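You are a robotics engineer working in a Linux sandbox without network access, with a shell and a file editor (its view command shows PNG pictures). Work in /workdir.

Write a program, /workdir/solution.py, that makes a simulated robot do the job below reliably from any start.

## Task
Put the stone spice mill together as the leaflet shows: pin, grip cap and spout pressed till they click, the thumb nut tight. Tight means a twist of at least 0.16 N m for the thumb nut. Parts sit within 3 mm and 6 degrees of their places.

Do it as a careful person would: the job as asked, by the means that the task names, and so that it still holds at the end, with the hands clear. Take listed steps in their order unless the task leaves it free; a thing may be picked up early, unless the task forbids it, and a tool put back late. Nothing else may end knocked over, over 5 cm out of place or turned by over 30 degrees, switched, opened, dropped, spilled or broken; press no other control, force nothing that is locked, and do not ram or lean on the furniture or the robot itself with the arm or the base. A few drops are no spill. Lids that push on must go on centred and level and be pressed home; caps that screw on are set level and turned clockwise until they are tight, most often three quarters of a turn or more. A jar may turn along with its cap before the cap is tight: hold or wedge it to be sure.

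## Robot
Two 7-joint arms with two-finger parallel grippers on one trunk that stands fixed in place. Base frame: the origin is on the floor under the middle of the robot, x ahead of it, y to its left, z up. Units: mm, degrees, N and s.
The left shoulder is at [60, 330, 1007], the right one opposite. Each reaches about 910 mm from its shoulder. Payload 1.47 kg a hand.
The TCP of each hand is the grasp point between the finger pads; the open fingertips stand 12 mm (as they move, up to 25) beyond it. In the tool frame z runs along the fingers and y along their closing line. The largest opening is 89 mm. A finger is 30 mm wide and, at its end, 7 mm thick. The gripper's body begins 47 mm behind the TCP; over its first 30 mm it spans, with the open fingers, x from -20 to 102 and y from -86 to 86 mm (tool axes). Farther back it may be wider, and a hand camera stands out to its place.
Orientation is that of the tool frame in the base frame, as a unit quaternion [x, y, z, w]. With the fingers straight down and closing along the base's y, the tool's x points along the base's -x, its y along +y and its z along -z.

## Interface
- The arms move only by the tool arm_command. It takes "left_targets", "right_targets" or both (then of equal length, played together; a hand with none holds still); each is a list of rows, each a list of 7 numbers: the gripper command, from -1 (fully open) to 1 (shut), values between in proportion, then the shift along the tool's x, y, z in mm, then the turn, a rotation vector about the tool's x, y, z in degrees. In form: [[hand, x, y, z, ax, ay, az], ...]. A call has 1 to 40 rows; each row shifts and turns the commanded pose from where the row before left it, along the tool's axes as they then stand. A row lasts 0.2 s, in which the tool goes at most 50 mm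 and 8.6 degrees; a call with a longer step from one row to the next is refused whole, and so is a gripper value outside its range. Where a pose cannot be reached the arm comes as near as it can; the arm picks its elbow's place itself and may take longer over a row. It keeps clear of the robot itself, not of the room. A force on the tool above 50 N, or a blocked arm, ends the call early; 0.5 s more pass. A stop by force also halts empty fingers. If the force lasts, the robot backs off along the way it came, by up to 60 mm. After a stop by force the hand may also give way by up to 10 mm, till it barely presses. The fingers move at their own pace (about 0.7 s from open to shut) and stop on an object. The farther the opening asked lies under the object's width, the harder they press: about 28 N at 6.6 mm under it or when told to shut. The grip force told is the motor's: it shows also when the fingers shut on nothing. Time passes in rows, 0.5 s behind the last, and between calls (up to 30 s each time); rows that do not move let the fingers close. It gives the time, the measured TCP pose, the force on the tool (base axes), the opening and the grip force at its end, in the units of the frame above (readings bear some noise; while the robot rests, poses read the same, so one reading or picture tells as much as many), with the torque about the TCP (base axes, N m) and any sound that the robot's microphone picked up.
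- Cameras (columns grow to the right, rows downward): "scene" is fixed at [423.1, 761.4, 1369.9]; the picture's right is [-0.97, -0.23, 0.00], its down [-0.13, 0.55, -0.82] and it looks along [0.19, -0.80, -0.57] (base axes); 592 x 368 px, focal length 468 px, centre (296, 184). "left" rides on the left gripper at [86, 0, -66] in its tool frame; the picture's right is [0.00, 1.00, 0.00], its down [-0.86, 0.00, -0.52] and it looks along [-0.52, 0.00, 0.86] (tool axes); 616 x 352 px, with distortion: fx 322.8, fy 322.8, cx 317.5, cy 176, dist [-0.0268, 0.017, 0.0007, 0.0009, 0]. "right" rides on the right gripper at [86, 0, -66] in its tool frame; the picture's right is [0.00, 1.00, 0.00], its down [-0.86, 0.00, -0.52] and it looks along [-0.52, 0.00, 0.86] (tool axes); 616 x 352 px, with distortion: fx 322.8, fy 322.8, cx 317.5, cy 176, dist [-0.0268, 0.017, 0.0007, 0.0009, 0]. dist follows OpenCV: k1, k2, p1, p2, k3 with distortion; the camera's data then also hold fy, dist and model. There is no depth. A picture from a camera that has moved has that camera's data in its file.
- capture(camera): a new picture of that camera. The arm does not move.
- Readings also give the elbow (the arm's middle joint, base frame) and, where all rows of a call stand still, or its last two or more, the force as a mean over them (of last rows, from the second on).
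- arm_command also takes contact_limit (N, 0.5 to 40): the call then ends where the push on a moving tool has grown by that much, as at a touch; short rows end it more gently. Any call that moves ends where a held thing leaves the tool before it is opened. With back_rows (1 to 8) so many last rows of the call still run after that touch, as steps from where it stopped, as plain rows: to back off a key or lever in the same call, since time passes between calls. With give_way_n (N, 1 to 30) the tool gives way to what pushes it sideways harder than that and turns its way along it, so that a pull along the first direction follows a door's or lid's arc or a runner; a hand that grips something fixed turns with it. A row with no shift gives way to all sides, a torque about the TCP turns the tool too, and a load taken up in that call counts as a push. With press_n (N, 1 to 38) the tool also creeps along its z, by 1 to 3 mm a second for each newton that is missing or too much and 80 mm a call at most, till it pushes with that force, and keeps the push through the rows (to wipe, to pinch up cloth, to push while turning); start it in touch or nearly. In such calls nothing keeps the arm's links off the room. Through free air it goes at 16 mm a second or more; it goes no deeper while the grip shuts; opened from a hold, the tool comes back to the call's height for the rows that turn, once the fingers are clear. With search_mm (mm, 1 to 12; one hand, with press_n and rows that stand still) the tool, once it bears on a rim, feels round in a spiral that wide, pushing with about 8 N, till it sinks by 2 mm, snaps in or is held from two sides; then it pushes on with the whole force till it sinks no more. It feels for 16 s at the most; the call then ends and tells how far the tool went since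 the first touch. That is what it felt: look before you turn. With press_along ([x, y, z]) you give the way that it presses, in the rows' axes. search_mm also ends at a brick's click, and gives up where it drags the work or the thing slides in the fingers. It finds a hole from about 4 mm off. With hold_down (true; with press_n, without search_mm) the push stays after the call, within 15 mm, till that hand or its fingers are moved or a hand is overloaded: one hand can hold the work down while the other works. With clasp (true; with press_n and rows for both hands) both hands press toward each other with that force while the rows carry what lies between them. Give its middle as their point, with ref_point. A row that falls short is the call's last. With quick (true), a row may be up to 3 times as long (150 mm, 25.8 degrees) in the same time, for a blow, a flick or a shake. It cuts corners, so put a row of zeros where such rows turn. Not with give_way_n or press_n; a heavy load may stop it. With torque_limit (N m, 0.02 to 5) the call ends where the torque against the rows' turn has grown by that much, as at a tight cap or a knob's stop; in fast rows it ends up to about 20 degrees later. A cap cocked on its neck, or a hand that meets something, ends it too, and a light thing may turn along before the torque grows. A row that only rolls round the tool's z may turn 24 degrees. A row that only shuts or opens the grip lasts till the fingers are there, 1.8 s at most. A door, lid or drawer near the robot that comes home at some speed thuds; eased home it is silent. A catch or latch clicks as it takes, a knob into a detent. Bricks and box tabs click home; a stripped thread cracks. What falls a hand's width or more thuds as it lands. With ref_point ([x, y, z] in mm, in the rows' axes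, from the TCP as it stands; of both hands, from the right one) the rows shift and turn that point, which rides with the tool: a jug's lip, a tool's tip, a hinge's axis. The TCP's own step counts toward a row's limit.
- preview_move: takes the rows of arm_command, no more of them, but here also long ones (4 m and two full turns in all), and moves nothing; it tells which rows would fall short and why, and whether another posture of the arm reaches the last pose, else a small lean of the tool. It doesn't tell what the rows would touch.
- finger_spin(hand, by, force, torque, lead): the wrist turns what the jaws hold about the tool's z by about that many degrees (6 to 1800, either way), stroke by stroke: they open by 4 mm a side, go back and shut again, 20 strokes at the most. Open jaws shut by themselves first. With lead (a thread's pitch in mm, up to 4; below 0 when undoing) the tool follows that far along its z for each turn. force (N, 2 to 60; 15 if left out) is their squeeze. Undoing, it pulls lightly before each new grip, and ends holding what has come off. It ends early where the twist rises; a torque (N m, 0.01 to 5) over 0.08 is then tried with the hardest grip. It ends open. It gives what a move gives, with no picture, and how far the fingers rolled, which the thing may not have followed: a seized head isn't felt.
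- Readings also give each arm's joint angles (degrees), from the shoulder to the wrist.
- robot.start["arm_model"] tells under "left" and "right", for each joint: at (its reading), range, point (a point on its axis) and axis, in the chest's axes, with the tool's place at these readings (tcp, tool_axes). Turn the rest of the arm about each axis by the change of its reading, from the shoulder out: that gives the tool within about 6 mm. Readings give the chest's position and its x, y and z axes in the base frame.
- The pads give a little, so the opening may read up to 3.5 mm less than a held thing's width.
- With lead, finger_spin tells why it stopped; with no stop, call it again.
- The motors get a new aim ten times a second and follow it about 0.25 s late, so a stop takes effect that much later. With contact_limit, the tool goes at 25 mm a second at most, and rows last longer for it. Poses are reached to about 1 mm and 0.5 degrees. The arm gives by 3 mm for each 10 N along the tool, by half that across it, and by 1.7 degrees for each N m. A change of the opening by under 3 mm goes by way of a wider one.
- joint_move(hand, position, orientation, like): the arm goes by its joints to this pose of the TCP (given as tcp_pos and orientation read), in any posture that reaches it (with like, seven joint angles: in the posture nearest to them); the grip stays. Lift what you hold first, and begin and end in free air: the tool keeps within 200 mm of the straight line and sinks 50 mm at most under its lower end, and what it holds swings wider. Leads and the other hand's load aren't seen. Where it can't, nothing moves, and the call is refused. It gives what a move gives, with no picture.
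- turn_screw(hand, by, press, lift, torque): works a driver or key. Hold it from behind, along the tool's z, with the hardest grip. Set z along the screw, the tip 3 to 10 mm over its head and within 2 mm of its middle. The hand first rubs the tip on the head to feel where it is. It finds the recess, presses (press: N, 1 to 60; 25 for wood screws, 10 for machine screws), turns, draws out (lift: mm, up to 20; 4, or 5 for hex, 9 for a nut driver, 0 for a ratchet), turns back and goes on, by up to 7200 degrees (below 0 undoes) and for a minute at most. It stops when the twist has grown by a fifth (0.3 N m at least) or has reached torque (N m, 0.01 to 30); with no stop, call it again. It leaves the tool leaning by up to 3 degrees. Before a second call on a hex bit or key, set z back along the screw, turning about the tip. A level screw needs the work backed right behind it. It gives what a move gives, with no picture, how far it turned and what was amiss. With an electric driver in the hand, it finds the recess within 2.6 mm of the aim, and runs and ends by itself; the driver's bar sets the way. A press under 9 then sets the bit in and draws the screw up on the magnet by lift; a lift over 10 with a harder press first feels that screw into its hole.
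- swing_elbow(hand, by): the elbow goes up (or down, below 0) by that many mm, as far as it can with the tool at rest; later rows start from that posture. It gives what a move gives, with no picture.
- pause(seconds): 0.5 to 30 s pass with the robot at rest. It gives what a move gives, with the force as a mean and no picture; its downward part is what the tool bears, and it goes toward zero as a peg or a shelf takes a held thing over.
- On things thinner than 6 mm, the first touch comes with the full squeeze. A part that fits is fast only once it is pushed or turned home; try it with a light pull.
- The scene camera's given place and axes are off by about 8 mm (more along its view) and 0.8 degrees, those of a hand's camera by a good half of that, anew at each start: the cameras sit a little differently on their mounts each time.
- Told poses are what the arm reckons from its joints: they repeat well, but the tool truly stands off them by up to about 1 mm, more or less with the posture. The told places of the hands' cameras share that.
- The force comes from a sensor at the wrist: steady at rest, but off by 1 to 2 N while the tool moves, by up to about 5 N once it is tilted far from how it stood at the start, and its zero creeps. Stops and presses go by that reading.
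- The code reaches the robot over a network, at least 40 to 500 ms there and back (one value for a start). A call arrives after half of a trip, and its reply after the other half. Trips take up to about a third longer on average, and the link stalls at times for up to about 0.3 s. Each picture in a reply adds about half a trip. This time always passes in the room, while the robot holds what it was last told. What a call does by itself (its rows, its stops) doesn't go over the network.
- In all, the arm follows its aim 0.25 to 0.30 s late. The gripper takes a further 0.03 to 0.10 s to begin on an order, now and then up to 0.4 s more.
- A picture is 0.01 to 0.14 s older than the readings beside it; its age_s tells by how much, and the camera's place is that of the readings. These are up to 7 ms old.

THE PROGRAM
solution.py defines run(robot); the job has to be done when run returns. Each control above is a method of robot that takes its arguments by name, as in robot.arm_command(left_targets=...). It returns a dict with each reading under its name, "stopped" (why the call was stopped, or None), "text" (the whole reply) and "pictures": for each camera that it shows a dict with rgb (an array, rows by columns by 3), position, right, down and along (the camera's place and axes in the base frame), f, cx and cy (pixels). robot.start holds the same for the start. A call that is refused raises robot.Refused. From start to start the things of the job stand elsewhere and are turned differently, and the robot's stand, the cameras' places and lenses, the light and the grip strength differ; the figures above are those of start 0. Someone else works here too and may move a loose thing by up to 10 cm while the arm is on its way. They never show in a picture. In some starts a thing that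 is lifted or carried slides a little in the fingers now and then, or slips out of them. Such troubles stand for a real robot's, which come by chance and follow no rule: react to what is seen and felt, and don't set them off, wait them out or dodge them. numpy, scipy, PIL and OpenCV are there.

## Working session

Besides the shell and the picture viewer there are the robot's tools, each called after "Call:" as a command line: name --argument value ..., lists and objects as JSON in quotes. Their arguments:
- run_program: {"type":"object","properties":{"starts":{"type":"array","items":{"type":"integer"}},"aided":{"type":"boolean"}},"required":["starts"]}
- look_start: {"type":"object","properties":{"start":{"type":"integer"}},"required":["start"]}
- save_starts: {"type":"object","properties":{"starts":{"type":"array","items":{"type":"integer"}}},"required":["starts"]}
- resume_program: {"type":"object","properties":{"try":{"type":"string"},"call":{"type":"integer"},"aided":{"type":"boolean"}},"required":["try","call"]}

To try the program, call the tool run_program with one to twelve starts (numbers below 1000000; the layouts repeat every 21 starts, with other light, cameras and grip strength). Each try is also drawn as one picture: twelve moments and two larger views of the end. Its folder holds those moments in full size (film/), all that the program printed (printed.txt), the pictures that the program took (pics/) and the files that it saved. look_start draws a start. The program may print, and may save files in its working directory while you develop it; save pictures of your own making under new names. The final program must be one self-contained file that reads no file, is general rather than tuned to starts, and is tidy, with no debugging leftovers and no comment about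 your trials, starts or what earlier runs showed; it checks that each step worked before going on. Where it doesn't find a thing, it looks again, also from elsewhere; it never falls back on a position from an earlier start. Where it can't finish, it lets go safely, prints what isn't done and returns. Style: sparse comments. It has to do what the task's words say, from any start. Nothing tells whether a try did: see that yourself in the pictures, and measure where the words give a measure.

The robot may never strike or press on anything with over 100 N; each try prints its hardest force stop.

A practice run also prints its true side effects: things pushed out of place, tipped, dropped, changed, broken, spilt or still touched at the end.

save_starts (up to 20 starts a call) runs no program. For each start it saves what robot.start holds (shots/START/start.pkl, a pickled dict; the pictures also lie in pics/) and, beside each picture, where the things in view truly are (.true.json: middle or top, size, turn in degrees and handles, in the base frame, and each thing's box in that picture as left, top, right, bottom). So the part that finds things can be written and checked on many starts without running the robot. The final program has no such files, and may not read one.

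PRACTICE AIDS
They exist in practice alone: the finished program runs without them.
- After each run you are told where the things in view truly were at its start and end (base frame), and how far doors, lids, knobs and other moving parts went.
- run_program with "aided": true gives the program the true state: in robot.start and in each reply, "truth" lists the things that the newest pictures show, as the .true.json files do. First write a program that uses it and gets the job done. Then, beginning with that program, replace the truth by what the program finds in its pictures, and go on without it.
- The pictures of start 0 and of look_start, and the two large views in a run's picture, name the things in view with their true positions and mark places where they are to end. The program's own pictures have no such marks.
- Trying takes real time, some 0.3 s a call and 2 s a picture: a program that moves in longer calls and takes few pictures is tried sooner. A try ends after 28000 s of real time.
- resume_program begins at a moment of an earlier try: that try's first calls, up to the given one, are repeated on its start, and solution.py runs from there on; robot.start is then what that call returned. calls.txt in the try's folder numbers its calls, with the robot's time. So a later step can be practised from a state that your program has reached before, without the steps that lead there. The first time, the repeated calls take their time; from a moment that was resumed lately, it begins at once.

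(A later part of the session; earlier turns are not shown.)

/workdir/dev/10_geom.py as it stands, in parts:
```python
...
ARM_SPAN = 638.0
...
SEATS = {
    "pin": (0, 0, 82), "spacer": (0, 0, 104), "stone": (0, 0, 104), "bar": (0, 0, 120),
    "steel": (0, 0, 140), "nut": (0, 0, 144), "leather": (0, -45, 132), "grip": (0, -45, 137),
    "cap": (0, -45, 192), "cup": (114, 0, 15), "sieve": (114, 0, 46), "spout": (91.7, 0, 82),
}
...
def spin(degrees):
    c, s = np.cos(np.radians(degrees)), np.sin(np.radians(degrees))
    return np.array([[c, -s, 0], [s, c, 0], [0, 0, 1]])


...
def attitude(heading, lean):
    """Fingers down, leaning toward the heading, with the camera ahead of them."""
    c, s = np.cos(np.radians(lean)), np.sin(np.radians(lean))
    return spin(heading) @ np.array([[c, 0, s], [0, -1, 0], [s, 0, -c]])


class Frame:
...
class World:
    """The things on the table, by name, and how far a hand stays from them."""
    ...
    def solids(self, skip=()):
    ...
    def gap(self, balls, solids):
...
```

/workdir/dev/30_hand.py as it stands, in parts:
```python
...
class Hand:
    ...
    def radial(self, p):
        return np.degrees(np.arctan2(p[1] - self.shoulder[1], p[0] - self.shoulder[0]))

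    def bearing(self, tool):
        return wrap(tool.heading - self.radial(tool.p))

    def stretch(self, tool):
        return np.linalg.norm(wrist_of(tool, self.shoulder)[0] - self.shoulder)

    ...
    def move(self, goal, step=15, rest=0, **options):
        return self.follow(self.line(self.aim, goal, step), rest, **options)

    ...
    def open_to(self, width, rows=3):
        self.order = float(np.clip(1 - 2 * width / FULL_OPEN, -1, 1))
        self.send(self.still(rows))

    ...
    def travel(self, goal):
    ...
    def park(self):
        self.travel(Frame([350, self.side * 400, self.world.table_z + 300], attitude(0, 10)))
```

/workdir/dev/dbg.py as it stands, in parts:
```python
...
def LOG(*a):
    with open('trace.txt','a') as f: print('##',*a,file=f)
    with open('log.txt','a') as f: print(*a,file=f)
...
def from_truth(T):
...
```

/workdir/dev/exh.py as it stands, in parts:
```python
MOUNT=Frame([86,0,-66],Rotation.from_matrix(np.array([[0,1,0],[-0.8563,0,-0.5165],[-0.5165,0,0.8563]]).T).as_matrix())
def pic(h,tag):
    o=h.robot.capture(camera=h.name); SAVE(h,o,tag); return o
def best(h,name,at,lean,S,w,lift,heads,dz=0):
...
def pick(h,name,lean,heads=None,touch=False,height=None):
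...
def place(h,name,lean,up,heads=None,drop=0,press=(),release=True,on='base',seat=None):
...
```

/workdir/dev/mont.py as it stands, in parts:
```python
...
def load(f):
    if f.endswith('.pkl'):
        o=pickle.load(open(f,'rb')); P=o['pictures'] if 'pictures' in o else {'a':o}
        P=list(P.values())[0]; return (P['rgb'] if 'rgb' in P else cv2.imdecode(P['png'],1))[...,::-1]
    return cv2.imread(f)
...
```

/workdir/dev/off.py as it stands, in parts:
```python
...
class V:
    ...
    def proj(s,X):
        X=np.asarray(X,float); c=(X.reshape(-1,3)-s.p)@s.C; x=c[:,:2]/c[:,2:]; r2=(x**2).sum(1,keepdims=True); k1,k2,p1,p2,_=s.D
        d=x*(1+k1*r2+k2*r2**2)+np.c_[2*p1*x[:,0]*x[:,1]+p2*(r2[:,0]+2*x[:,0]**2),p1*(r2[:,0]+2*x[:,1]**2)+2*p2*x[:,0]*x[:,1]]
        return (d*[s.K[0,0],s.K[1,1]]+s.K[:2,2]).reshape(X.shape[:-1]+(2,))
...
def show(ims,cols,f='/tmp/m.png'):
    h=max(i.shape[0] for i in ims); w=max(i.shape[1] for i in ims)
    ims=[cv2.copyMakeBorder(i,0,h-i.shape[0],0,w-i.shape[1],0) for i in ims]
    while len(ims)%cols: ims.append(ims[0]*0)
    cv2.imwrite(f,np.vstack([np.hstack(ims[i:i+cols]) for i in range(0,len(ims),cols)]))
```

Call:
run_program --starts '[0,12,11,5]' --aided true

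```text
start 0: the program ran to its end; ended at 122 s after 51 calls; force stops 0; side effects: none; picture: runs/010_start0/film.png
truly, at the start (base frame, mm): spice mill base middle [702.0, 44.0, 782.0], turned -90.0 degrees; top millstone middle [710.0, 286.0, 778.0], turned -61.0 degrees; brass spacer middle [597.0, 203.0, 738.0], turned -29.0 degrees; drive bar middle [597.0, 285.0, 740.0], turned -95.0 degrees; steel washer middle [720.0, -215.0, 745.0], turned -90.0 degrees; leather washer middle [655.0, -215.0, 745.0], turned -90.0 degrees; mill grip middle [557.0, 272.0, 757.0], turned -90.0 degrees; flour cup middle [866.0, -224.0, 748.0], turned 73.0 degrees; flour sieve middle [691.0, -140.0, 740.0], turned -67.0 degrees; pivot pin middle [790.0, -215.0, 773.0], turned 180.0 degrees; thumb nut middle [559.0, -160.0, 739.0], turned -78.0 degrees; grip cap middle [579.0, -41.0, 739.0], turned -124.0 degrees; flour spout middle [574.0, -238.0, 739.0], turned 33.0 degrees; kulfi stick middle [556.0, 464.0, 798.0], turned -90.0 degrees; parts rest middle [715.0, -215.0, 743.0], turned 180.0 degrees; kulfi stick middle [556.0, 500.0, 798.0], turned -90.0 degrees
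truly, at the end (base frame, mm): spice mill base middle [702.0, 44.0, 782.0], turned -90.0 degrees; top millstone middle [707.0, 283.0, 778.0], turned -61.0 degrees; brass spacer middle [597.0, 203.0, 738.0], turned -29.0 degrees; drive bar middle [597.0, 285.0, 740.0], turned -95.0 degrees; mill grip middle [557.0, 272.0, 757.0], turned -90.0 degrees; flour sieve middle [691.0, -140.0, 740.0], turned -67.0 degrees; thumb nut middle [559.0, -160.0, 739.0], turned -78.0 degrees; grip cap middle [579.0, -41.0, 739.0], turned -124.0 degrees; flour spout middle [574.0, -238.0, 739.0], turned 33.0 degrees; spice mill leaflet middle [928.0, 97.0, 863.0], turned -88.0 degrees

start 12: the program ran to its end; ended at 128 s after 63 calls; force stops 0; side effects: none; picture: runs/010_start12/film.png
truly, at the start (base frame, mm): spice mill base middle [699.0, 44.0, 782.0], turned -92.0 degrees; top millstone middle [709.0, 260.0, 778.0], turned -87.0 degrees; brass spacer middle [539.0, 148.0, 738.0], turned 146.0 degrees; drive bar middle [527.0, 336.0, 740.0], turned 101.0 degrees; steel washer middle [750.0, -223.0, 745.0], turned -85.0 degrees; leather washer middle [685.0, -228.0, 745.0], turned -85.0 degrees; mill grip middle [601.0, 237.0, 757.0], turned -104.0 degrees; flour cup middle [771.0, -138.0, 748.0], turned -17.0 degrees; flour sieve middle [670.0, -150.0, 740.0], turned -90.0 degrees; pivot pin middle [820.0, -217.0, 773.0], turned -175.0 degrees; thumb nut middle [543.0, 99.0, 739.0], turned -158.0 degrees; grip cap middle [546.0, -25.0, 739.0], turned 66.0 degrees; flour spout middle [587.0, -140.0, 739.0], turned 144.0 degrees; kulfi stick middle [556.0, 464.0, 798.0], turned -90.0 degrees; kulfi stick middle [556.0, 500.0, 798.0],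 turned -90.0 degrees; kulfi stick middle [556.0, 536.0, 798.0], turned -90.0 degrees
truly, at the end (base frame, mm): spice mill base middle [699.0, 44.0, 782.0], turned -92.0 degrees; top millstone middle [709.0, 260.0, 778.0], turned -87.0 degrees; brass spacer middle [539.0, 148.0, 738.0], turned 146.0 degrees; drive bar middle [527.0, 336.0, 740.0], turned 101.0 degrees; steel washer middle [750.0, -223.0, 745.0], turned -85.0 degrees; mill grip middle [601.0, 237.0, 757.0], turned -104.0 degrees; flour cup middle [697.0, -39.0, 766.0], turned 43.0 degrees; flour sieve middle [697.0, -39.0, 787.0], turned -26.0 degrees; pivot pin middle [820.0, -217.0, 773.0], turned -175.0 degrees; thumb nut middle [543.0, 99.0, 739.0], turned -158.0 degrees; grip cap middle [546.0, -25.0, 739.0], turned 66.0 degrees; flour spout middle [584.0, -139.0, 739.0], turned 146.0 degrees; spice mill leaflet middle [928.0, 48.0, 863.0], turned -89.0 degrees; parts rest middle [745.0, -223.0, 743.0], turned -175.0 degrees; kulfi stick middle [556.0, 464.0, 798.0], turned -90.0 degrees; kulfi stick middle [556.0, 500.0, 798.0], turned -90.0 degrees

start 11: the program ran to its end; ended at 212 s after 35 calls; force stops 0; side effects: none; picture: runs/010_start11/film.png
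truly, at the start (base frame, mm): spice mill base middle [702.0, -108.0, 782.0], turned -92.0 degrees; top millstone middle [721.0, 136.0, 778.0], turned -61.0 degrees; brass spacer middle [594.0, 197.0, 738.0], turned 120.0 degrees; drive bar middle [572.0, 107.0, 740.0], turned 131.0 degrees; steel washer middle [737.0, -351.0, 745.0], turned -101.0 degrees; leather washer middle [673.0, -339.0, 745.0], turned -101.0 degrees; mill grip middle [580.0, 41.0, 757.0], turned -85.0 degrees; flour cup middle [543.0, -98.0, 748.0], turned -116.0 degrees; flour sieve middle [561.0, -386.0, 740.0], turned -101.0 degrees; pivot pin middle [806.0, -364.0, 773.0], turned 169.0 degrees; thumb nut middle [704.0, -277.0, 739.0], turned -175.0 degrees; grip cap middle [525.0, 196.0, 739.0], turned 17.0 degrees; flour spout middle [568.0, -295.0, 739.0], turned 9.0 degrees; kulfi stick middle [556.0, 314.0, 798.0], turned -90.0 degrees; kulfi stick middle [556.0, 350.0, 798.0], turned -90.0 degrees
truly, at the end (base frame, mm): spice mill base middle [702.0, -108.0, 782.0], turned -92.0 degrees; top millstone middle [721.0, 136.0, 778.0], turned -61.0 degrees; brass spacer middle [594.0, 197.0, 738.0], turned 120.0 degrees; drive bar middle [572.0, 107.0, 740.0], turned 131.0 degrees; steel washer middle [737.0, -351.0, 745.0], turned -101.0 degrees; leather washer middle [673.0, -339.0, 745.0], turned -101.0 degrees; mill grip middle [580.0, 41.0, 757.0], turned -85.0 degrees; flour cup middle [543.0, -98.0, 748.0], turned -116.0 degrees; flour sieve middle [561.0, -386.0, 740.0], turned -101.0 degrees; pivot pin middle [703.0, -73.0, 850.0], turned 167.0 degrees; thumb nut middle [703.0, -73.0, 884.0], turned -167.0 degrees; grip cap middle [525.0, 196.0, 739.0], turned 17.0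 degrees; flour spout middle [568.0, -295.0, 739.0], turned 9.0 degrees; spice mill leaflet middle [937.0, -39.0, 863.0], turned -88.0 degrees; kulfi stick middle [556.0, 386.0, 798.0], turned -90.0 degrees; kulfi stick middle [556.0, 422.0, 798.0], turned -90.0 degrees

start 5: the program ran to its end; ended at 67 s after 33 calls; force stops 0; side effects: none; picture: runs/010_start5/film.png
truly, at the start (base frame, mm): spice mill base middle [714.0, 62.0, 782.0], turned -89.0 degrees; top millstone middle [757.0, 280.0, 778.0], turned -77.0 degrees; brass spacer middle [551.0, 249.0, 738.0], turned -170.0 degrees; drive bar middle [553.0, 137.0, 740.0], turned -45.0 degrees; steel washer middle [743.0, -217.0, 745.0], turned -89.0 degrees; leather washer middle [678.0, -219.0, 745.0], turned -89.0 degrees; mill grip middle [606.0, 291.0, 757.0], turned 33.0 degrees; flour cup middle [786.0, -128.0, 748.0], turned -123.0 degrees; flour sieve middle [680.0, -121.0, 740.0], turned 53.0 degrees; pivot pin middle [813.0, -215.0, 773.0], turned -179.0 degrees; thumb nut middle [544.0, 1.0, 739.0], turned -26.0 degrees; grip cap middle [537.0, 304.0, 739.0], turned -24.0 degrees; flour spout middle [547.0, -75.0, 739.0], turned -12.0 degrees; kulfi stick middle [556.0, 464.0, 798.0], turned -90.0 degrees; kulfi stick middle [556.0, 500.0, 798.0], turned -90.0 degrees; parts rest middle [738.0, -217.0, 743.0], turned -179.0 degrees
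truly, at the end (base frame, mm): spice mill base middle [714.0, 62.0, 782.0], turned -89.0 degrees; top millstone middle [757.0, 280.0, 778.0], turned -77.0 degrees; brass spacer middle [551.0, 249.0, 738.0], turned -170.0 degrees; drive bar middle [553.0, 137.0, 740.0], turned -45.0 degrees; leather washer middle [678.0, -219.0, 745.0], turned -89.0 degrees; mill grip middle [714.0, 269.0, 783.0], turned 22.0 degrees; flour cup middle [786.0, -128.0, 748.0], turned -123.0 degrees; flour sieve middle [680.0, -121.0, 740.0], turned 53.0 degrees; thumb nut middle [544.0, 1.0, 739.0], turned -26.0 degrees; grip cap middle [714.0, 269.0, 827.0], turned -33.0 degrees; flour spout middle [547.0, -75.0, 739.0], turned -12.0 degrees; green mould lid middle [747.0, 475.0, 739.0], turned 180.0 degrees; green mould lid middle [665.0, 475.0, 739.0], turned 180.0 degrees; spice mill leaflet middle [944.0, 57.0, 863.0], turned -90.0 degrees; orange mould lid middle [665.0, 555.0, 739.0], turned 180.0 degrees; stick holder middle [554.0, 575.0, 744.0], turned -90.0 degrees
```

```bash
cd /workdir; for d in runs/010_start*; do echo == $d; cat $d/log.txt | cut -c1-600; done
```

```text
== runs/010_start0
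stone pick 40.1 -61.0 20 [([710.0, 286.0, 778.0], [730.0, 827.0], -61.0, 0)]
shut 8.0 [ 0.   0.2 -0.1] [2.9 0.2 0. ]
lifted 8.0 [-0.2  0.1 -7.3] [-0.17  0.22 -0.01] [([708.0, 286.0, 807.0], [757.0, 857.0], -61.0, 1)] [708.9 286.  759.2] []
held 8.0 [([708.0, 286.0, 807.0], [757.0, 857.0], -61.0, 1)]
set [([709.0, 285.0, 778.0], [730.0, 827.0], -61.0, 0)]
stone pick 39.9 -61.0 35 [([709.0, 285.0, 778.0], [730.0, 827.0], -61.0, 0)]
shut 8.0 [ 0.4 -0.   0.3] [1.2 0.6 0.6]
lifted 8.0 [ 0.2  0.  -6.6] [-0.09  0.3  -0.03] [([707.0, 284.0, 807.0], [758.0, 857.0], -61.0, 1)] [708.1 284.7 759.3] []
held 8.0 [([707.0, 284.0, 807.0], [758.0, 857.0], -61.0, 1)]
set [([708.0, 285.0, 778.0], [730.0, 827.0], -61.0, 0)]
stone pick 39.8 -46.0 10 [([708.0, 285.0, 778.0], [730.0, 827.0], -61.0, 0)]
shut 7.7 [ 0.7 -0.   0.4] [1.9 1.1 0.6]
lifted 7.7 [-0.1 -0.2 -7.1] [-0.13  0.24 -0.01] [([707.0, 284.0, 807.0], [757.0, 857.0], -61.0, 1)] [706.6 285.1 758.9] []
held 7.7 [([707.0, 284.0, 807.0], [757.0, 857.0], -61.0, 1)]
set [([707.0, 283.0, 778.0], [730.0, 827.0], -61.0, 0)]
stone pick 39.8 -61.0 10 [([707.0, 283.0, 778.0], [730.0, 827.0], -61.0, 0)]
shut 8.0 [0.7 0.5 0.1] [2.3 0.9 0.6]
lifted 8.0 [ 0.3 -0.3 -6.6] [-0.09  0.3  -0.01] [([705.0, 283.0, 805.0], [755.0, 856.0], -61.0, 1)] [705.6 282.5 758.4] []
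held 8.0 [([706.0, 282.0, 806.0], [756.0, 856.0], -61.0, 1)]
set [([707.0, 283.0, 778.0], [730.0, 827.0], -61.0, 0)]
== runs/010_start11
pin pick 10.1 0.0 15 [([806.0, -364.0, 773.0], [735.0, 810.0], 169.0, 0)]
shut 9.6 [0.  0.9 0.1] [ 0.  -0.1  0.2]
lifted 9.6 [ 0.   0.  -0.2] [ 0.01 -0.01  0.  ] [([807.0, -365.0, 803.0], [765.0, 840.0], 169.0, 0)] [ 806.8 -364.2  764.7] []
place 9.1 20.0 [([703.0, -74.0, 890.0], [852.0, 928.0], -171.0, 0)] [703.  -73.1 851.8] [([702.0, -108.0, 782.0], [730.0, 834.0], -92.0, 0)]
down [-0.1  0.9 19.1] [0.  0.  0.1] ['stopped in row 6 (right hand): the force on the tool changed by as much as was asked; the ']
search [-0.   0.6 -0.3] [0.3 0.1 1.1] ['the right tool went since the first touch: [0.0, 0.2, -0.8]', 'heard: snap', 'stopped in row 5 (right hand): it sank and bears again, or is held from two sides; the com']
in [([703.0, -73.0, 850.0], [812.0, 888.0], -171.0, 0)]
done [([703.0, -73.0, 850.0], [812.0, 888.0], -171.0, 0)] []
nut pick 8.9 0.0 6 [([704.0, -277.0, 739.0], [730.0, 749.0], -175.0, 0)]
shut 27.6 [-0.4 -0.6 -0.3] [-0.1 -0.4  0.5]
lifted 27.6 [-0.2 -0.3 -0.5] [ 0.03 -0.04  0.01] [([705.0, -278.0, 770.0], [760.0, 780.0], -174.0, 0)] [ 704.1 -276.6  760.5] []
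place 12.1 20.0 [([704.0, -74.0, 914.0], [904.0, 923.0], -150.0, 1)] [703.4 -72.3 904.1] [([702.0, -108.0, 782.0], [730.0, 834.0], -92.0, 0)]
down [-1.1  1.7  7.9] [-0.6  1.8  0.7] ['stopped in row 6 (right hand): the force on the tool changed by as much as was asked; the ']
press 3 [-0.9  1.7  7.9] [-2.3  2.7  3. ] []
in [([703.0, -73.0, 892.0], [882.0, 901.0], -149.0, 0)]
spin 118.6 [700.6 -72.7 911.7] -150.35711596949233 [ 0.01 -0.02  0.  ] [([703.0, -73.0, 888.0], [879.0, 898.0], -136.0, 0)] ['fingers rolled: 1070.0', 'strokes: 7']
spin 179.0 [700.7 -71.8 909.3] -150.73429675579595 [-0.01  0.01 -0.01] [([703.0, -73.0, 885.0], [876.0, 895.0], 44.0, 0)] ['fingers rolled: 900.0', 'strokes: 6']
spin 211.9 [700.6 -72.1 908.8] -1.3485773037832276 [ 0.03 -0.03  0.  ] [([703.0, -73.0, 884.0], [875.0, 894.0], -167.0, 0)] ['fingers rolled: 195.0', 'strokes: 4', 'stopped: the twist at the wrist rose to the torque asked for']
== runs/010_start12
leather pick 6.4 60.0 25 [([685.0, -228.0, 745.0], [743.0, 748.0], -85.0, 0)]
touch False [ 0.4  1.  -2.6] [ 0.1 -0.1 -0.1]
shut 25.6 [ 0.3  2.4 -1.5] [ 0.3 -0.6 -0.4]
lifted 25.6 [ 0.5  0.2 -0.6] [0.03 0.06 0.  ] [([685.0, -228.0, 775.0], [773.0, 778.0], -86.0, 0)] [ 685.3 -228.5  772.4] []
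cup pick 16.4 20.0 30 [([771.0, -138.0, 748.0], [730.0, 766.0], -17.0, 0)]
shut 51.7 [0.3 0.9 0.5] [ 1.  -0.1 -0.1]
lifted 51.7 [ 0.7 -0.4 -0.3] [0.09 0.13 0.04] [([771.0, -138.0, 778.0], [760.0, 796.0], -17.0, 0)] [ 771.  -138.1  759.6] []
place 6.7 80.0 [([696.0, -37.0, 792.0], [773.0, 810.0], 42.0, 1)] [696.8 -36.5 774. ] [([699.0, 44.0, 782.0], [730.0, 834.0], -92.0, 0)]
down [ 1.  -2.8  3.5] [ 1.  -1.3  0.2] ['stopped in row 7 (right hand): the force on the tool changed by as much as was asked; the ']
search [ 0.9 -3.1  3. ] [ 0.1 -5.3  7.3] ['the right tool went since the first touch: [-0.1, -0.7, -0.4]']
in [([697.0, -38.0, 766.0], [748.0, 784.0], 43.0, 0)]
done [([697.0, -39.0, 766.0], [748.0, 784.0], 43.0, 0)] []
sieve pick 10.8 20.0 20 [([670.0, -150.0, 740.0], [730.0, 751.0], -90.0, 0)]
shut 55.3 [0.1 0.1 0.6] [ 0.8 -0.5 -0.3]
lifted 55.3 [ 0.1 -0.2 -0.9] [0.06 0.   0.01] [([671.0, -151.0, 770.0], [760.0, 781.0], -90.0, 0)] [ 670.3 -150.6  759.8] []
place 5.8 80.0 [([697.0, -35.0, 816.0], [805.0, 827.0], -30.0, 0)] [696.8 -35.6 805.3] [([699.0, 44.0, 782.0], [730.0, 834.0], -92.0, 0)]
down [ 0.7 -0.7  7.8] [0.3 0.3 0. ] ['stopped in row 7 (right hand): the force on the tool changed by as much as was asked; the ']
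search [ 0.  -5.2  1.1] [0.  0.4 0.7] ['the right tool went since the first touch: [-1.3, -4.5, -6.9]', 'stopped in row 5 (right hand): it sank and bears again, or is held from two sides; the com']
press 4 [ 0.5 -4.8  1. ] [-1.5  0.   4.9] []
in [([697.0, -39.0, 788.0], [777.0, 800.0], -27.0, 2)]
done [([697.0, -39.0, 787.0], [777.0, 798.0], -26.0, 0)] []
spout pick 5.6 324.0 15 [([587.0, -140.0, 739.0], [730.0, 748.0], 144.0, 0)]
shut 38.0 [-0.  -0.1 -0.4] [ 0.  -0.1  0. ]
lifted 0.0 [ 0.3 -0.4 -0.2] [0.06 0.05 0.03] [([584.0, -139.0, 739.0], [730.0, 748.0], 146.0, 0)] [ 587.4 -140.   760.4] ['stopped in row 7 (right hand): the held thing left the tool; the commanded pose is now the']
place 0.7 88.0 [([584.0, -139.0, 739.0], [730.0, 748.0], 146.0, 0)] [696.9 -13.3 843. ] [([699.0, 44.0, 782.0], [730.0, 834.0], -92.0, 0)]
down [-0.1  0.6 -2.9] [-0.1  0.4  0. ] []
press 6 [  0.4   0.4 -10.5] [-3.8 -1.8  6.5] []
press 10 [  0.7   0.5 -10.4] [-4.1 -1.6 10.1] []
press 15 [  0.8   0.6 -10.5] [-7.6 -3.3 15.2] []
press 20 [  0.8   0.5 -10.5] [-10.6  -5.2  20.3] []
in [([584.0, -139.0, 739.0], [730.0, 748.0], 146.0, 0)]
done [([584.0, -139.0, 739.0], [730.0, 748.0], 146.0, 0)] []
== runs/010_start5
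grip pick 24.7 0.0 15 [([606.0, 291.0, 757.0], [730.0, 785.0], 33.0, 0)]
shut 21.3 [ 0.4 -0.6  0. ] [ 0.3  0.3 -0.2]
lifted 21.3 [ 0.1  0.4 -0.3] [-0.05  0.    0.  ] [([606.0, 290.0, 788.0], [760.0, 815.0], 32.0, 0)] [605.9 291.3 759.8] []
place 10.0 350.0 [([713.0, 270.0, 866.0], [838.0, 893.0], 22.0, 0)] [713.3 271.1 838.1] [([714.0, 62.0, 782.0], [730.0, 834.0], -89.0, 0)]
down [ 0.7 -0.4 -2.2] [-0.6  0.5  2.3] []
in [([714.0, 269.0, 784.0], [756.0, 811.0], 22.0, 0)]
done [([714.0, 269.0, 783.0], [756.0, 811.0], 22.0, 0)] []
cap pick 4.2 0.0 15 [([537.0, 304.0, 739.0], [730.0, 749.0], -24.0, 0)]
shut 21.7 [ 0.1 -0.4 -0.6] [0.4 0.3 0. ]
lifted 21.7 [0.4 0.5 0.1] [-0.07  0.07 -0.02] [([538.0, 304.0, 770.0], [760.0, 779.0], -23.0, 0)] [537.7 304.4 760.2] []
place 6.8 350.0 [([713.0, 270.0, 855.0], [845.0, 865.0], -33.0, 0)] [713.1 270.4 845.5] [([714.0, 62.0, 782.0], [730.0, 834.0], -89.0, 0)]
down [ 0.9 -0.1  3.5] [-0.5  0.6  0.8] ['stopped in row 7 (left hand): the force on the tool changed by as much as was asked; the c']
press 4 [1.2 0.  3.4] [-2.   0.4  4.3] []
press 8 [ 1.3 -0.1  3.2] [-3.5  1.   9.1] []
press 12 [0.8 0.4 2.4] [-8.7  2.1 12.7] ['heard: snap']
in [([714.0, 269.0, 827.0], [817.0, 836.0], -33.0, 0)]
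done [([714.0, 269.0, 827.0], [817.0, 836.0], -33.0, 0)] []
```

```bash
cd /workdir; ls runs/010_start12; grep -n -A8 "spout pick" runs/010_start12/trace.txt | cut -c1-330; cat dev/mont.py; cd dev; python3 - <<'E'
import pickle,glob,cv2,numpy as np
from off import show
ims=[]
for t in ['cup_over','cup_in','cup_done','sieve_done','spout_pre','spout_lift']:
    o=pickle.load(open(glob.glob(f'../runs/010_start12/*{t}.pkl')[0],'rb')); P=list(o['pictures'].values())[0]
    ims.append(cv2.imdecode(P['png'],1)[...,::-1].copy())
show(ims,2)
E
```

```text
000_leather_pre.pkl
001_leather_lift.pkl
002_leather_set.pkl
003_cup_pre.pkl
004_cup_lift.pkl
005_cup_over.pkl
006_cup_in.pkl
007_cup_done.pkl
008_sieve_pre.pkl
009_sieve_lift.pkl
010_sieve_over.pkl
011_sieve_in.pkl
012_sieve_done.pkl
013_spout_pre.pkl
014_spout_lift.pkl
015_spout_over.pkl
016_spout_in.pkl
017_spout_done.pkl
calls.txt
film
film.png
log.txt
pics
printed.txt
solution.py
trace.txt
55:## spout pick 5.6 324.0 15 [([587.0, -140.0, 739.0], [730.0, 748.0], 144.0, 0)]
56-104.4 r n4 {} p[ 577.2 -133.   759.8] hd-36 ln15 F[ 0.4 -0.6 -0.2] T[0.09 0.05 0.02] w51.7 g0.1 q[78, 51, -57, 114, 48, 37, 32] []
57-106.0 r n4 {} p[ 577.1 -132.9  759.9] hd-36 ln15 F[ 0.  -0.1  0. ] T[0.02 0.01 0.02] w38.0 g27.7 q[78, 51, -57, 114, 48, 37, 32] []
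58-## shut 38.0 [-0.  -0.1 -0.4] [ 0.  -0.1  0. ]
59-108.3 r n7 {} p[ 577.4 -132.9  790.3] hd-36 ln15 F[ 0.3 -0.4 -0.2] T[0.06 0.05 0.03] w0.0 g22.5 q[80, 48, -61, 114, 44, 39, 33] ['stopped in row 7 (right hand): the held thing left the tool; the commanded pose is now the measured one']
60-## lifted 0.0 [ 0.3 -0.4 -0.2] [0.06 0.05 0.03] [([584.0, -139.0, 739.0], [730.0, 748.0], 146.0, 0)] [ 587.4 -140.   760.4] ['stopped in row 7 (right hand): the held thing left the tool; the commanded pose is now the']
61-114.1 r n25 {} p[696.3 -25.4 872.9] hd88 ln15 F[ 0.  -0.1 -0.4] T[ 0.   -0.02 -0.02] w0.0 g22.4 q[36, 52, -26, 61, 37, 68, -81] []
62-## place 0.7 88.0 [([584.0, -139.0, 739.0], [730.0, 748.0], 146.0, 0)] [696.9 -13.3 843. ] [([699.0, 44.0, 782.0], [730.0, 834.0], -92.0, 0)]
63-115.0 r n1 {} p[697.2 -24.9 867.4] hd88 ln15 F[-0.1 -0.1 -0.4] T[ 0.02 -0.01 -0.01] w0.0 g22.9 q[36, 52, -26, 61, 37, 68, -82] []
import sys,pickle,glob,numpy as np,cv2
def load(f):
    if f.endswith('.pkl'):
        o=pickle.load(open(f,'rb')); P=o['pictures'] if 'pictures' in o else {'a':o}
        P=list(P.values())[0]; return (P['rgb'] if 'rgb' in P else cv2.imdecode(P['png'],1))[...,::-1]
    return cv2.imread(f)
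cols=int(sys.argv[1]); sc=float(sys.argv[2])
ims=[cv2.resize(load(f),None,fx=sc,fy=sc,interpolation=cv2.INTER_CUBIC) for f in sys.argv[3:]]
h=max(i.shape[0] for i in ims); w=max(i.shape[1] for i in ims)
ims=[cv2.copyMakeBorder(i,0,h-i.shape[0],0,w-i.shape[1],0) for i in ims]
while len(ims)%cols: ims.append(ims[0]*0)
cv2.imwrite('/tmp/m.png',np.vstack([np.hstack(ims[i:i+cols]) for i in range(0,len(ims),cols)]))
```

View /tmp/m.png

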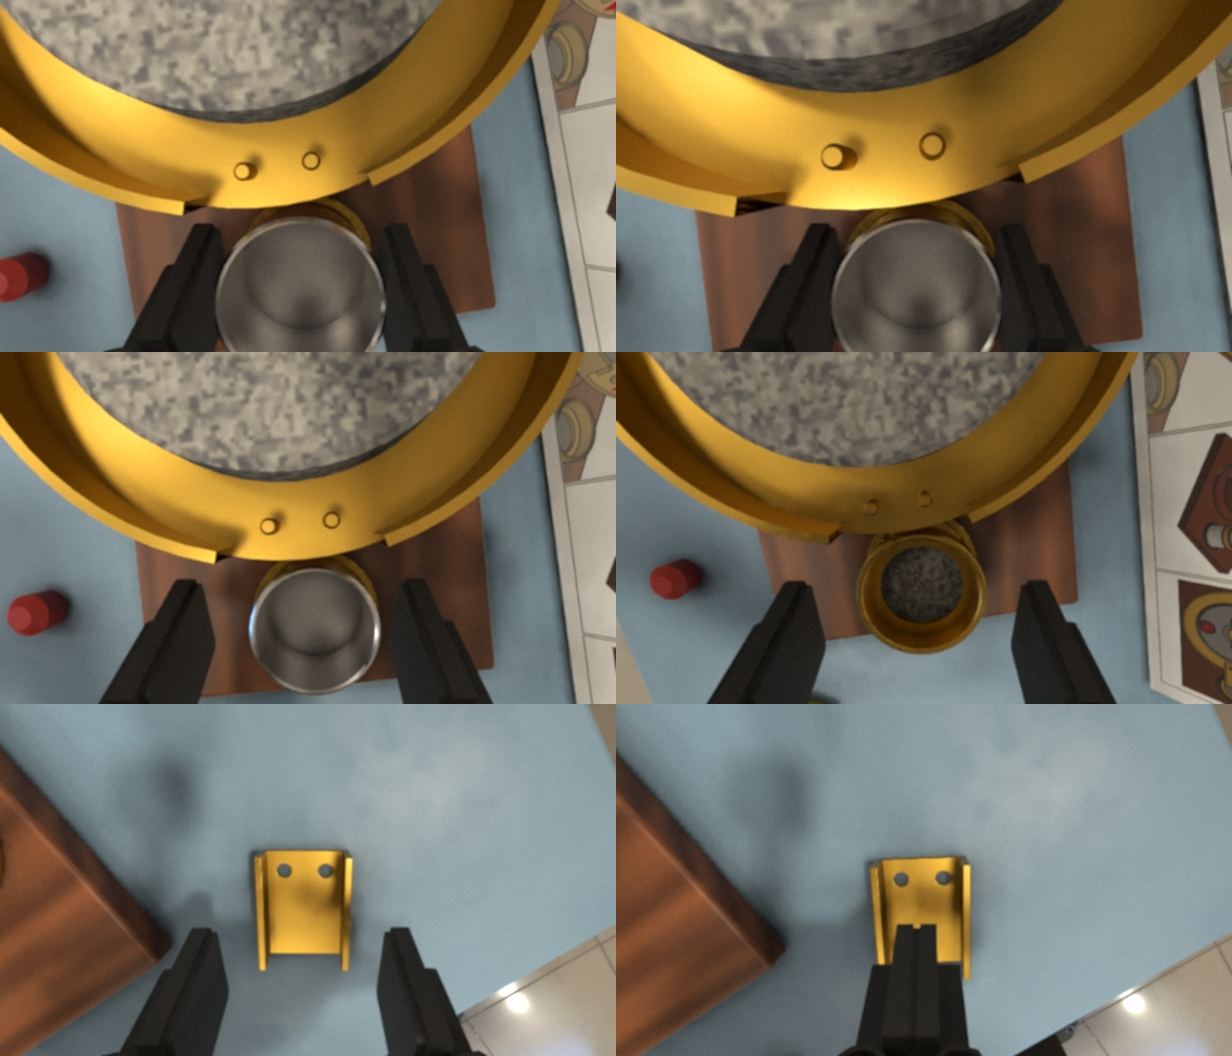

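```bash
cd /workdir/dev; ls ../runs/008_start0/*.pkl | xargs -n1 basename | tr '\n' ' '; python3 - <<'E'
import pickle,glob,cv2,numpy as np
from off import show
ims=[]
for f in sorted(glob.glob('../runs/008_start0/*_pre.pkl'))[:12]+glob.glob('../runs/010_start12/*leather_pre.pkl')+glob.glob('../runs/010_start5/*_pre.pkl'):
    o=pickle.load(open(f,'rb')); P=list(o['pictures'].values())[0]
    im=cv2.imdecode(P['png'],1)[...,::-1][60:352,170:470].copy(); cv2.putText(im,f.split('/')[-1][4:-8],(2,14),0,.5,(255,255,255)); ims.append(im)
show(ims,5)
E
```

```text
000_pin_pre.pkl 001_pin_lift.pkl 002_pin_over.pkl 003_pin_in.pkl 004_pin_done.pkl 005_spacer_pre.pkl 006_spacer_lift.pkl 007_spacer_over.pkl 008_spacer_in.pkl 009_spacer_done.pkl 010_stone_pre.pkl 011_stone_lift.pkl 012_stone_over.pkl 013_stone_in.pkl 014_stone_done.pkl 015_bar_pre.pkl 016_bar_lift.pkl 017_bar_over.pkl 018_bar_in.pkl 019_bar_done.pkl 020_steel_pre.pkl 021_steel_lift.pkl 022_steel_over.pkl 023_steel_in.pkl 024_steel_done.pkl 025_nut_pre.pkl 026_nut_lift.pkl 027_nut_over.pkl 028_nut_in.pkl 029_nut_turn.pkl 030_nut_turn.pkl 031_nut_turn.pkl 032_nut_turn.pkl 033_nut_turn.pkl 034_nut_turn.pkl 035_nut_done.pkl 036_leather_pre.pkl 037_leather_lift.pkl 038_leather_over.pkl 039_leather_in.pkl 040_leather_done.pkl 041_grip_pre.pkl 042_grip_lift.pkl 043_grip_over.pkl 044_grip_in.pkl 045_grip_done.pkl 046_cap_pre.pkl 047_cap_lift.pkl 048_cap_over.pkl 049_cap_in.pkl 050_cap_done.pkl 051_cup_pre.pkl 052_cup_lift.pkl 053_cup_over.pkl 054_cup_in.pkl 055_cup_done.pkl 056_sieve_pre.pkl 057_sieve_lift.pkl 058_sieve_over.pkl 059_sieve_in.pkl 060_sieve_done.pkl 
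```

View /tmp/m.png

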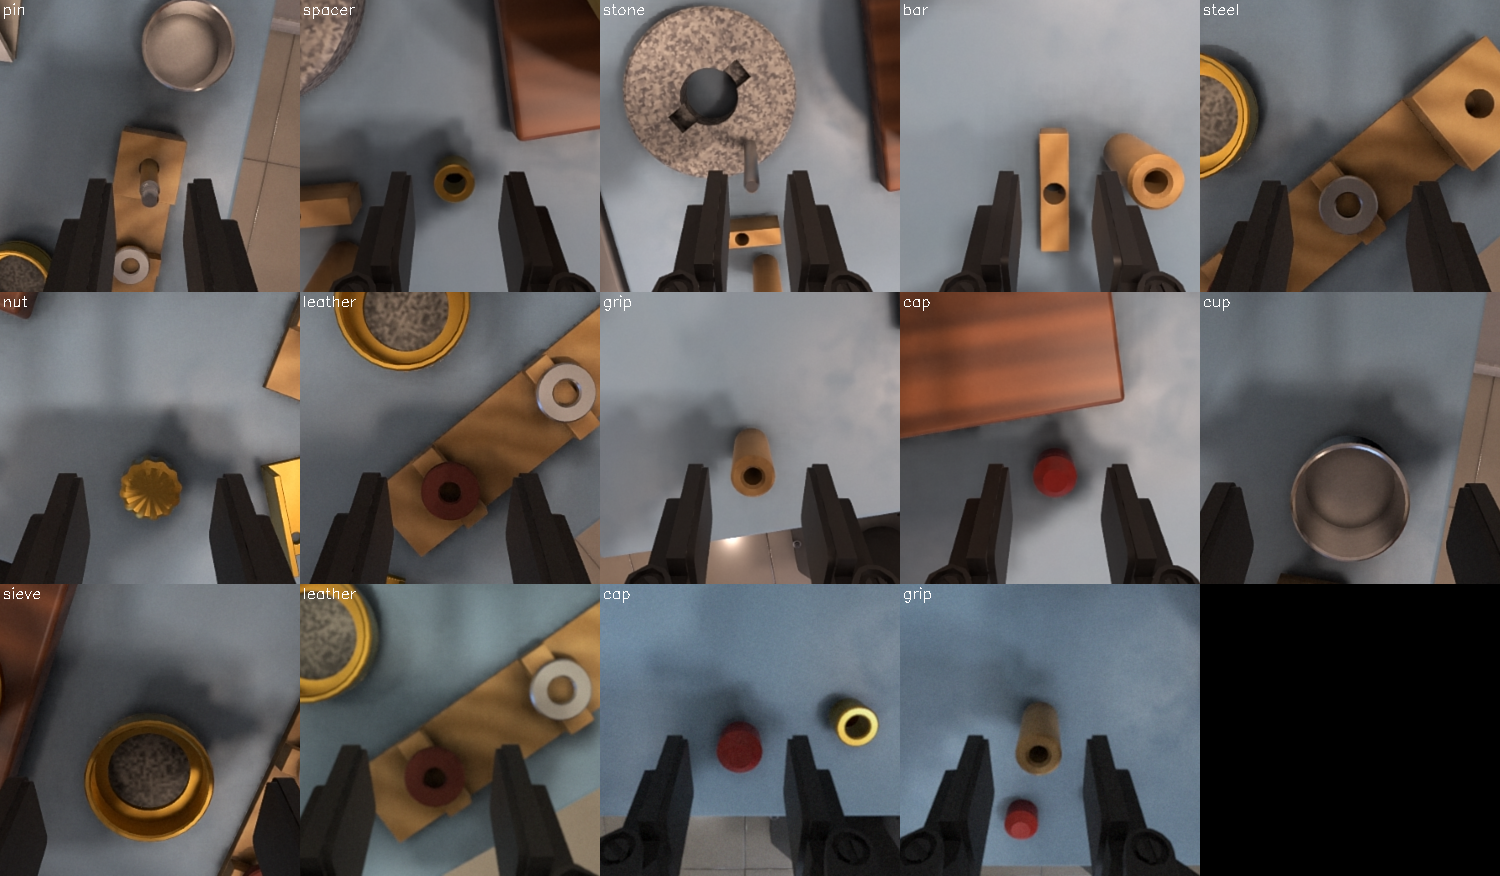

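```bash
cd /workdir/dev; cat c3.py; python3 - <<'E'
from off import *
import glob
ims=[]
for f in sorted(glob.glob('../runs/00[67]_start0/*.pkl'))+sorted(glob.glob('../runs/008_start0/*.pkl')):
    try: v=V(f)
    except Exception as e: continue
    b=[t for t in v.o.get('truth',[]) if t['name']=='spice mill base']
    if not b: continue
    c=np.array(b[0]['centre'][:2]+[749.]); c[1]-=79
    uv=v.proj(c[None])[0]; d=c-v.p
    if 30<uv[0]<590 and 30<uv[1]<320 and d[1]>-20 and np.linalg.norm(d)<330: print(f[8:],b[0]['centre'],b[0]['yaw'],uv,d)
E
```

```text
import pickle,glob,numpy as np,cv2,sys
from scipy.spatial.transform import Rotation as Rot
from scipy.optimize import least_squares
np.set_printoptions(precision=2,suppress=True,linewidth=160)
OO=[pickle.load(open(f,'rb')) for f in sorted(glob.glob('../runs/007*/*cal.pkl'))]
CAMP=np.array([86,0,-66.]); CAMR=Rot.from_matrix(np.array([[0,1,0],[-0.8563,0,-0.5165],[-0.5165,0,0.8563]]).T).as_matrix()
for n,O in (('left',OO[1:12]),('right',OO[12:])):
    Ps=[o['pictures'][n] for o in O]; P=Ps[0]
    K=np.array([[P['f'],0,P['cx']],[0,P['fy'],P['cy']],[0,0,1]]); D=np.array(P['dist'])
    told=[(Rot.from_matrix(np.stack([P['right'],P['down'],P['along']],1)).as_matrix(),P['position']) for P in Ps]
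    tcp=[]
    for o in O:
        l=o['last'];R=Rot.from_quat(l[n+'_orientation']).as_matrix(); tcp.append((R@CAMR,l[n+'_tcp_pos']+R@CAMP))
    sift=cv2.SIFT_create(contrastThreshold=0.01)
    F=[]
    for P,(C,p) in zip(Ps,told):
        g=cv2.cvtColor(P['rgb'],cv2.COLOR_RGB2GRAY)
        k,d=sift.detectAndCompute(g,None); uv=np.array([q.pt for q in k])-0.25
        x=cv2.undistortPoints(uv[:,None].astype(float),K,D)[:,0]
        r=np.c_[x,np.ones(len(x))]@C.T; W=p+r*((834-p[2])/r[:,2])[:,None]
        m=np.linalg.norm(W[:,:2]-[728,93],axis=1)<55
        F.append((x[m],d[m],W[m]))
    M=[]
    for i in range(len(F)):
        for j in range(i):
            mm=[a for a,b in cv2.BFMatcher().knnMatch(F[i][1],F[j][1],k=2) if a.distance<.75*b.distance]
            a=np.array([m.queryIdx for m in mm]);b=np.array([m.trainIdx for m in mm])
            if len(a)<15: continue
            H,ok=cv2.findHomography(F[i][0][a],F[j][0][b],cv2.RANSAC,1/323); ok=ok[:,0]>0
            if ok.sum()>12: M.append((i,j,F[i][0][a[ok]],F[j][0][b[ok]]))
    print(n,len(M),sum(len(m[2]) for m in M))
    for nm,poses in (('cam',told),('tcp',tcp)):
      for free in (0,1):
        def res(x):
            dR=Rot.from_rotvec(x[:3]/100).as_matrix(); z=834+x[6]; out=[]
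            Q=[(C@dR,p+C@x[3:6]) for C,p in poses]
            if free:
                e=x[7:].reshape(-1,6); Q=[(Rot.from_rotvec(np.radians(ee[:3])).as_matrix()@C,p+ee[3:]) for (C,p),ee in zip(Q,e)]
                out.append((e/[.15,.15,.15,.5,.5,.5]).ravel()*.3)
            for i,j,a,b in M:
                W=[]
                for k,u in ((i,a),(j,b)):
                    r=np.c_[u,np.ones(len(u))]@Q[k][0].T; W.append(Q[k][1]+r*((z-Q[k][1][2])/r[:,2])[:,None])
                out.append((W[0]-W[1])[:,:2].ravel())
            return np.concatenate(out)
        s=least_squares(res,np.zeros(7+free*6*len(O)),loss='soft_l1',f_scale=.5)
        print(nm,free,'rot deg',np.degrees(s.x[:3]/100),'t',s.x[3:6],'dz',s.x[6].round(2),'rms',np.sqrt(np.mean(s.fun**2)).round(3))
        if free: print(s.x[7:].reshape(-1,6).std(0))
008_start0/056_sieve_pre.pkl [702.0, 44.0, 782.0] -90.0 [ 83.7  151.65] [ -46.73   83.51 -128.59]
008_start0/057_sieve_lift.pkl [702.0, 44.0, 782.0] -90.0 [ 87.35 150.07] [ -45.44   83.93 -130.94]
```

```bash
cd /workdir/dev; cat > ex3.py <<'E'
def cam_pose(h,target,heading,lean,dist,off=0):
    R=attitude(heading,lean); C=R@MOUNT.R
    return Frame(np.asarray(target,float)-dist*C[:,2]+off*C[:,1]-R@MOUNT.p,R)
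def run(robot):
    W=World(730); H=[Hand(robot,n,W) for n in ('left','right')]
    T=from_truth(robot.start['truth'])
    for h in H:
        for k,(x,y) in enumerate(((400,200),(600,220),(780,180))):
            t=Frame([x,h.side*y,1050],attitude(0,31)); h.move(t,step=40,rest=3); o=pic(h,f'{h.name}_survey{k}'); T.update(from_truth(o['truth']))
            if k==1:
                for w in (45,8):
                    h.open_to(w,6); pic(h,f'{h.name}_fing{w}')
                h.order=-1
        h.move(Frame([350,h.side*400,1050],attitude(0,10)),step=40)
    W.things=T
    if 'leaflet' not in T: T['leaflet']=Frame(T['base'].p+[226,20,0],spin(-90))
    for h in H:
        k=0
        for db,lean,dist in ((0,31,330),(-50,35,230),(-25,12,220),(0,40,200),(25,12,220),(50,35,230),(0,25,180)):
            b=T['base']; c=b@[0,0,104]
            t=cam_pose(h,c,h.radial(c)+db,lean,dist,20)
            if h.stretch(t)>ARM_SPAN or h.gap(t,W.solids(),89)<5: LOG('skip',h.name,db,lean); continue
            try: h.travel(t)
            except Trouble as e: LOG(e); continue
            o=pic(h,f'{h.name}_mill{k}'); k+=1; T.update(from_truth(o['truth']))
        b=T['base']; c=b@[105,0,40]
        for db in (-25,25):
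            t=cam_pose(h,c,b.yaw+180+db,22,200,0)
            if h.stretch(t)>ARM_SPAN or abs(h.bearing(t))>120 or h.gap(t,W.solids(),89)<5: continue
            try: h.travel(t)
            except Trouble as e: LOG(e); continue
            pic(h,f'{h.name}_ring')
        h.park()
    h=H[1]
    for flip in (180,0):
        try:
            goal=T['base']@Frame(SEATS['spout'])
            best(h,'spout',T['spout'],15,W.solids(skip=['spout']),50,35,[T['spout'].yaw+flip])
            if best(h,'spout',goal,15,W.solids(),44,25,[goal.yaw+flip])[1]<0: continue
        except ValueError: continue
        pick(h,'spout',15,lambda f:[f.yaw+flip])
        if h.width>30: place(h,'spout',15,25,lambda f:[f.yaw+flip],press=(6,10,15))
        break
E
cat 10_geom.py 30_hand.py dbg.py exh.py ex3.py > ../solution.py; cd ..; python3 -c "import solution"
```

```text
(no output)
```

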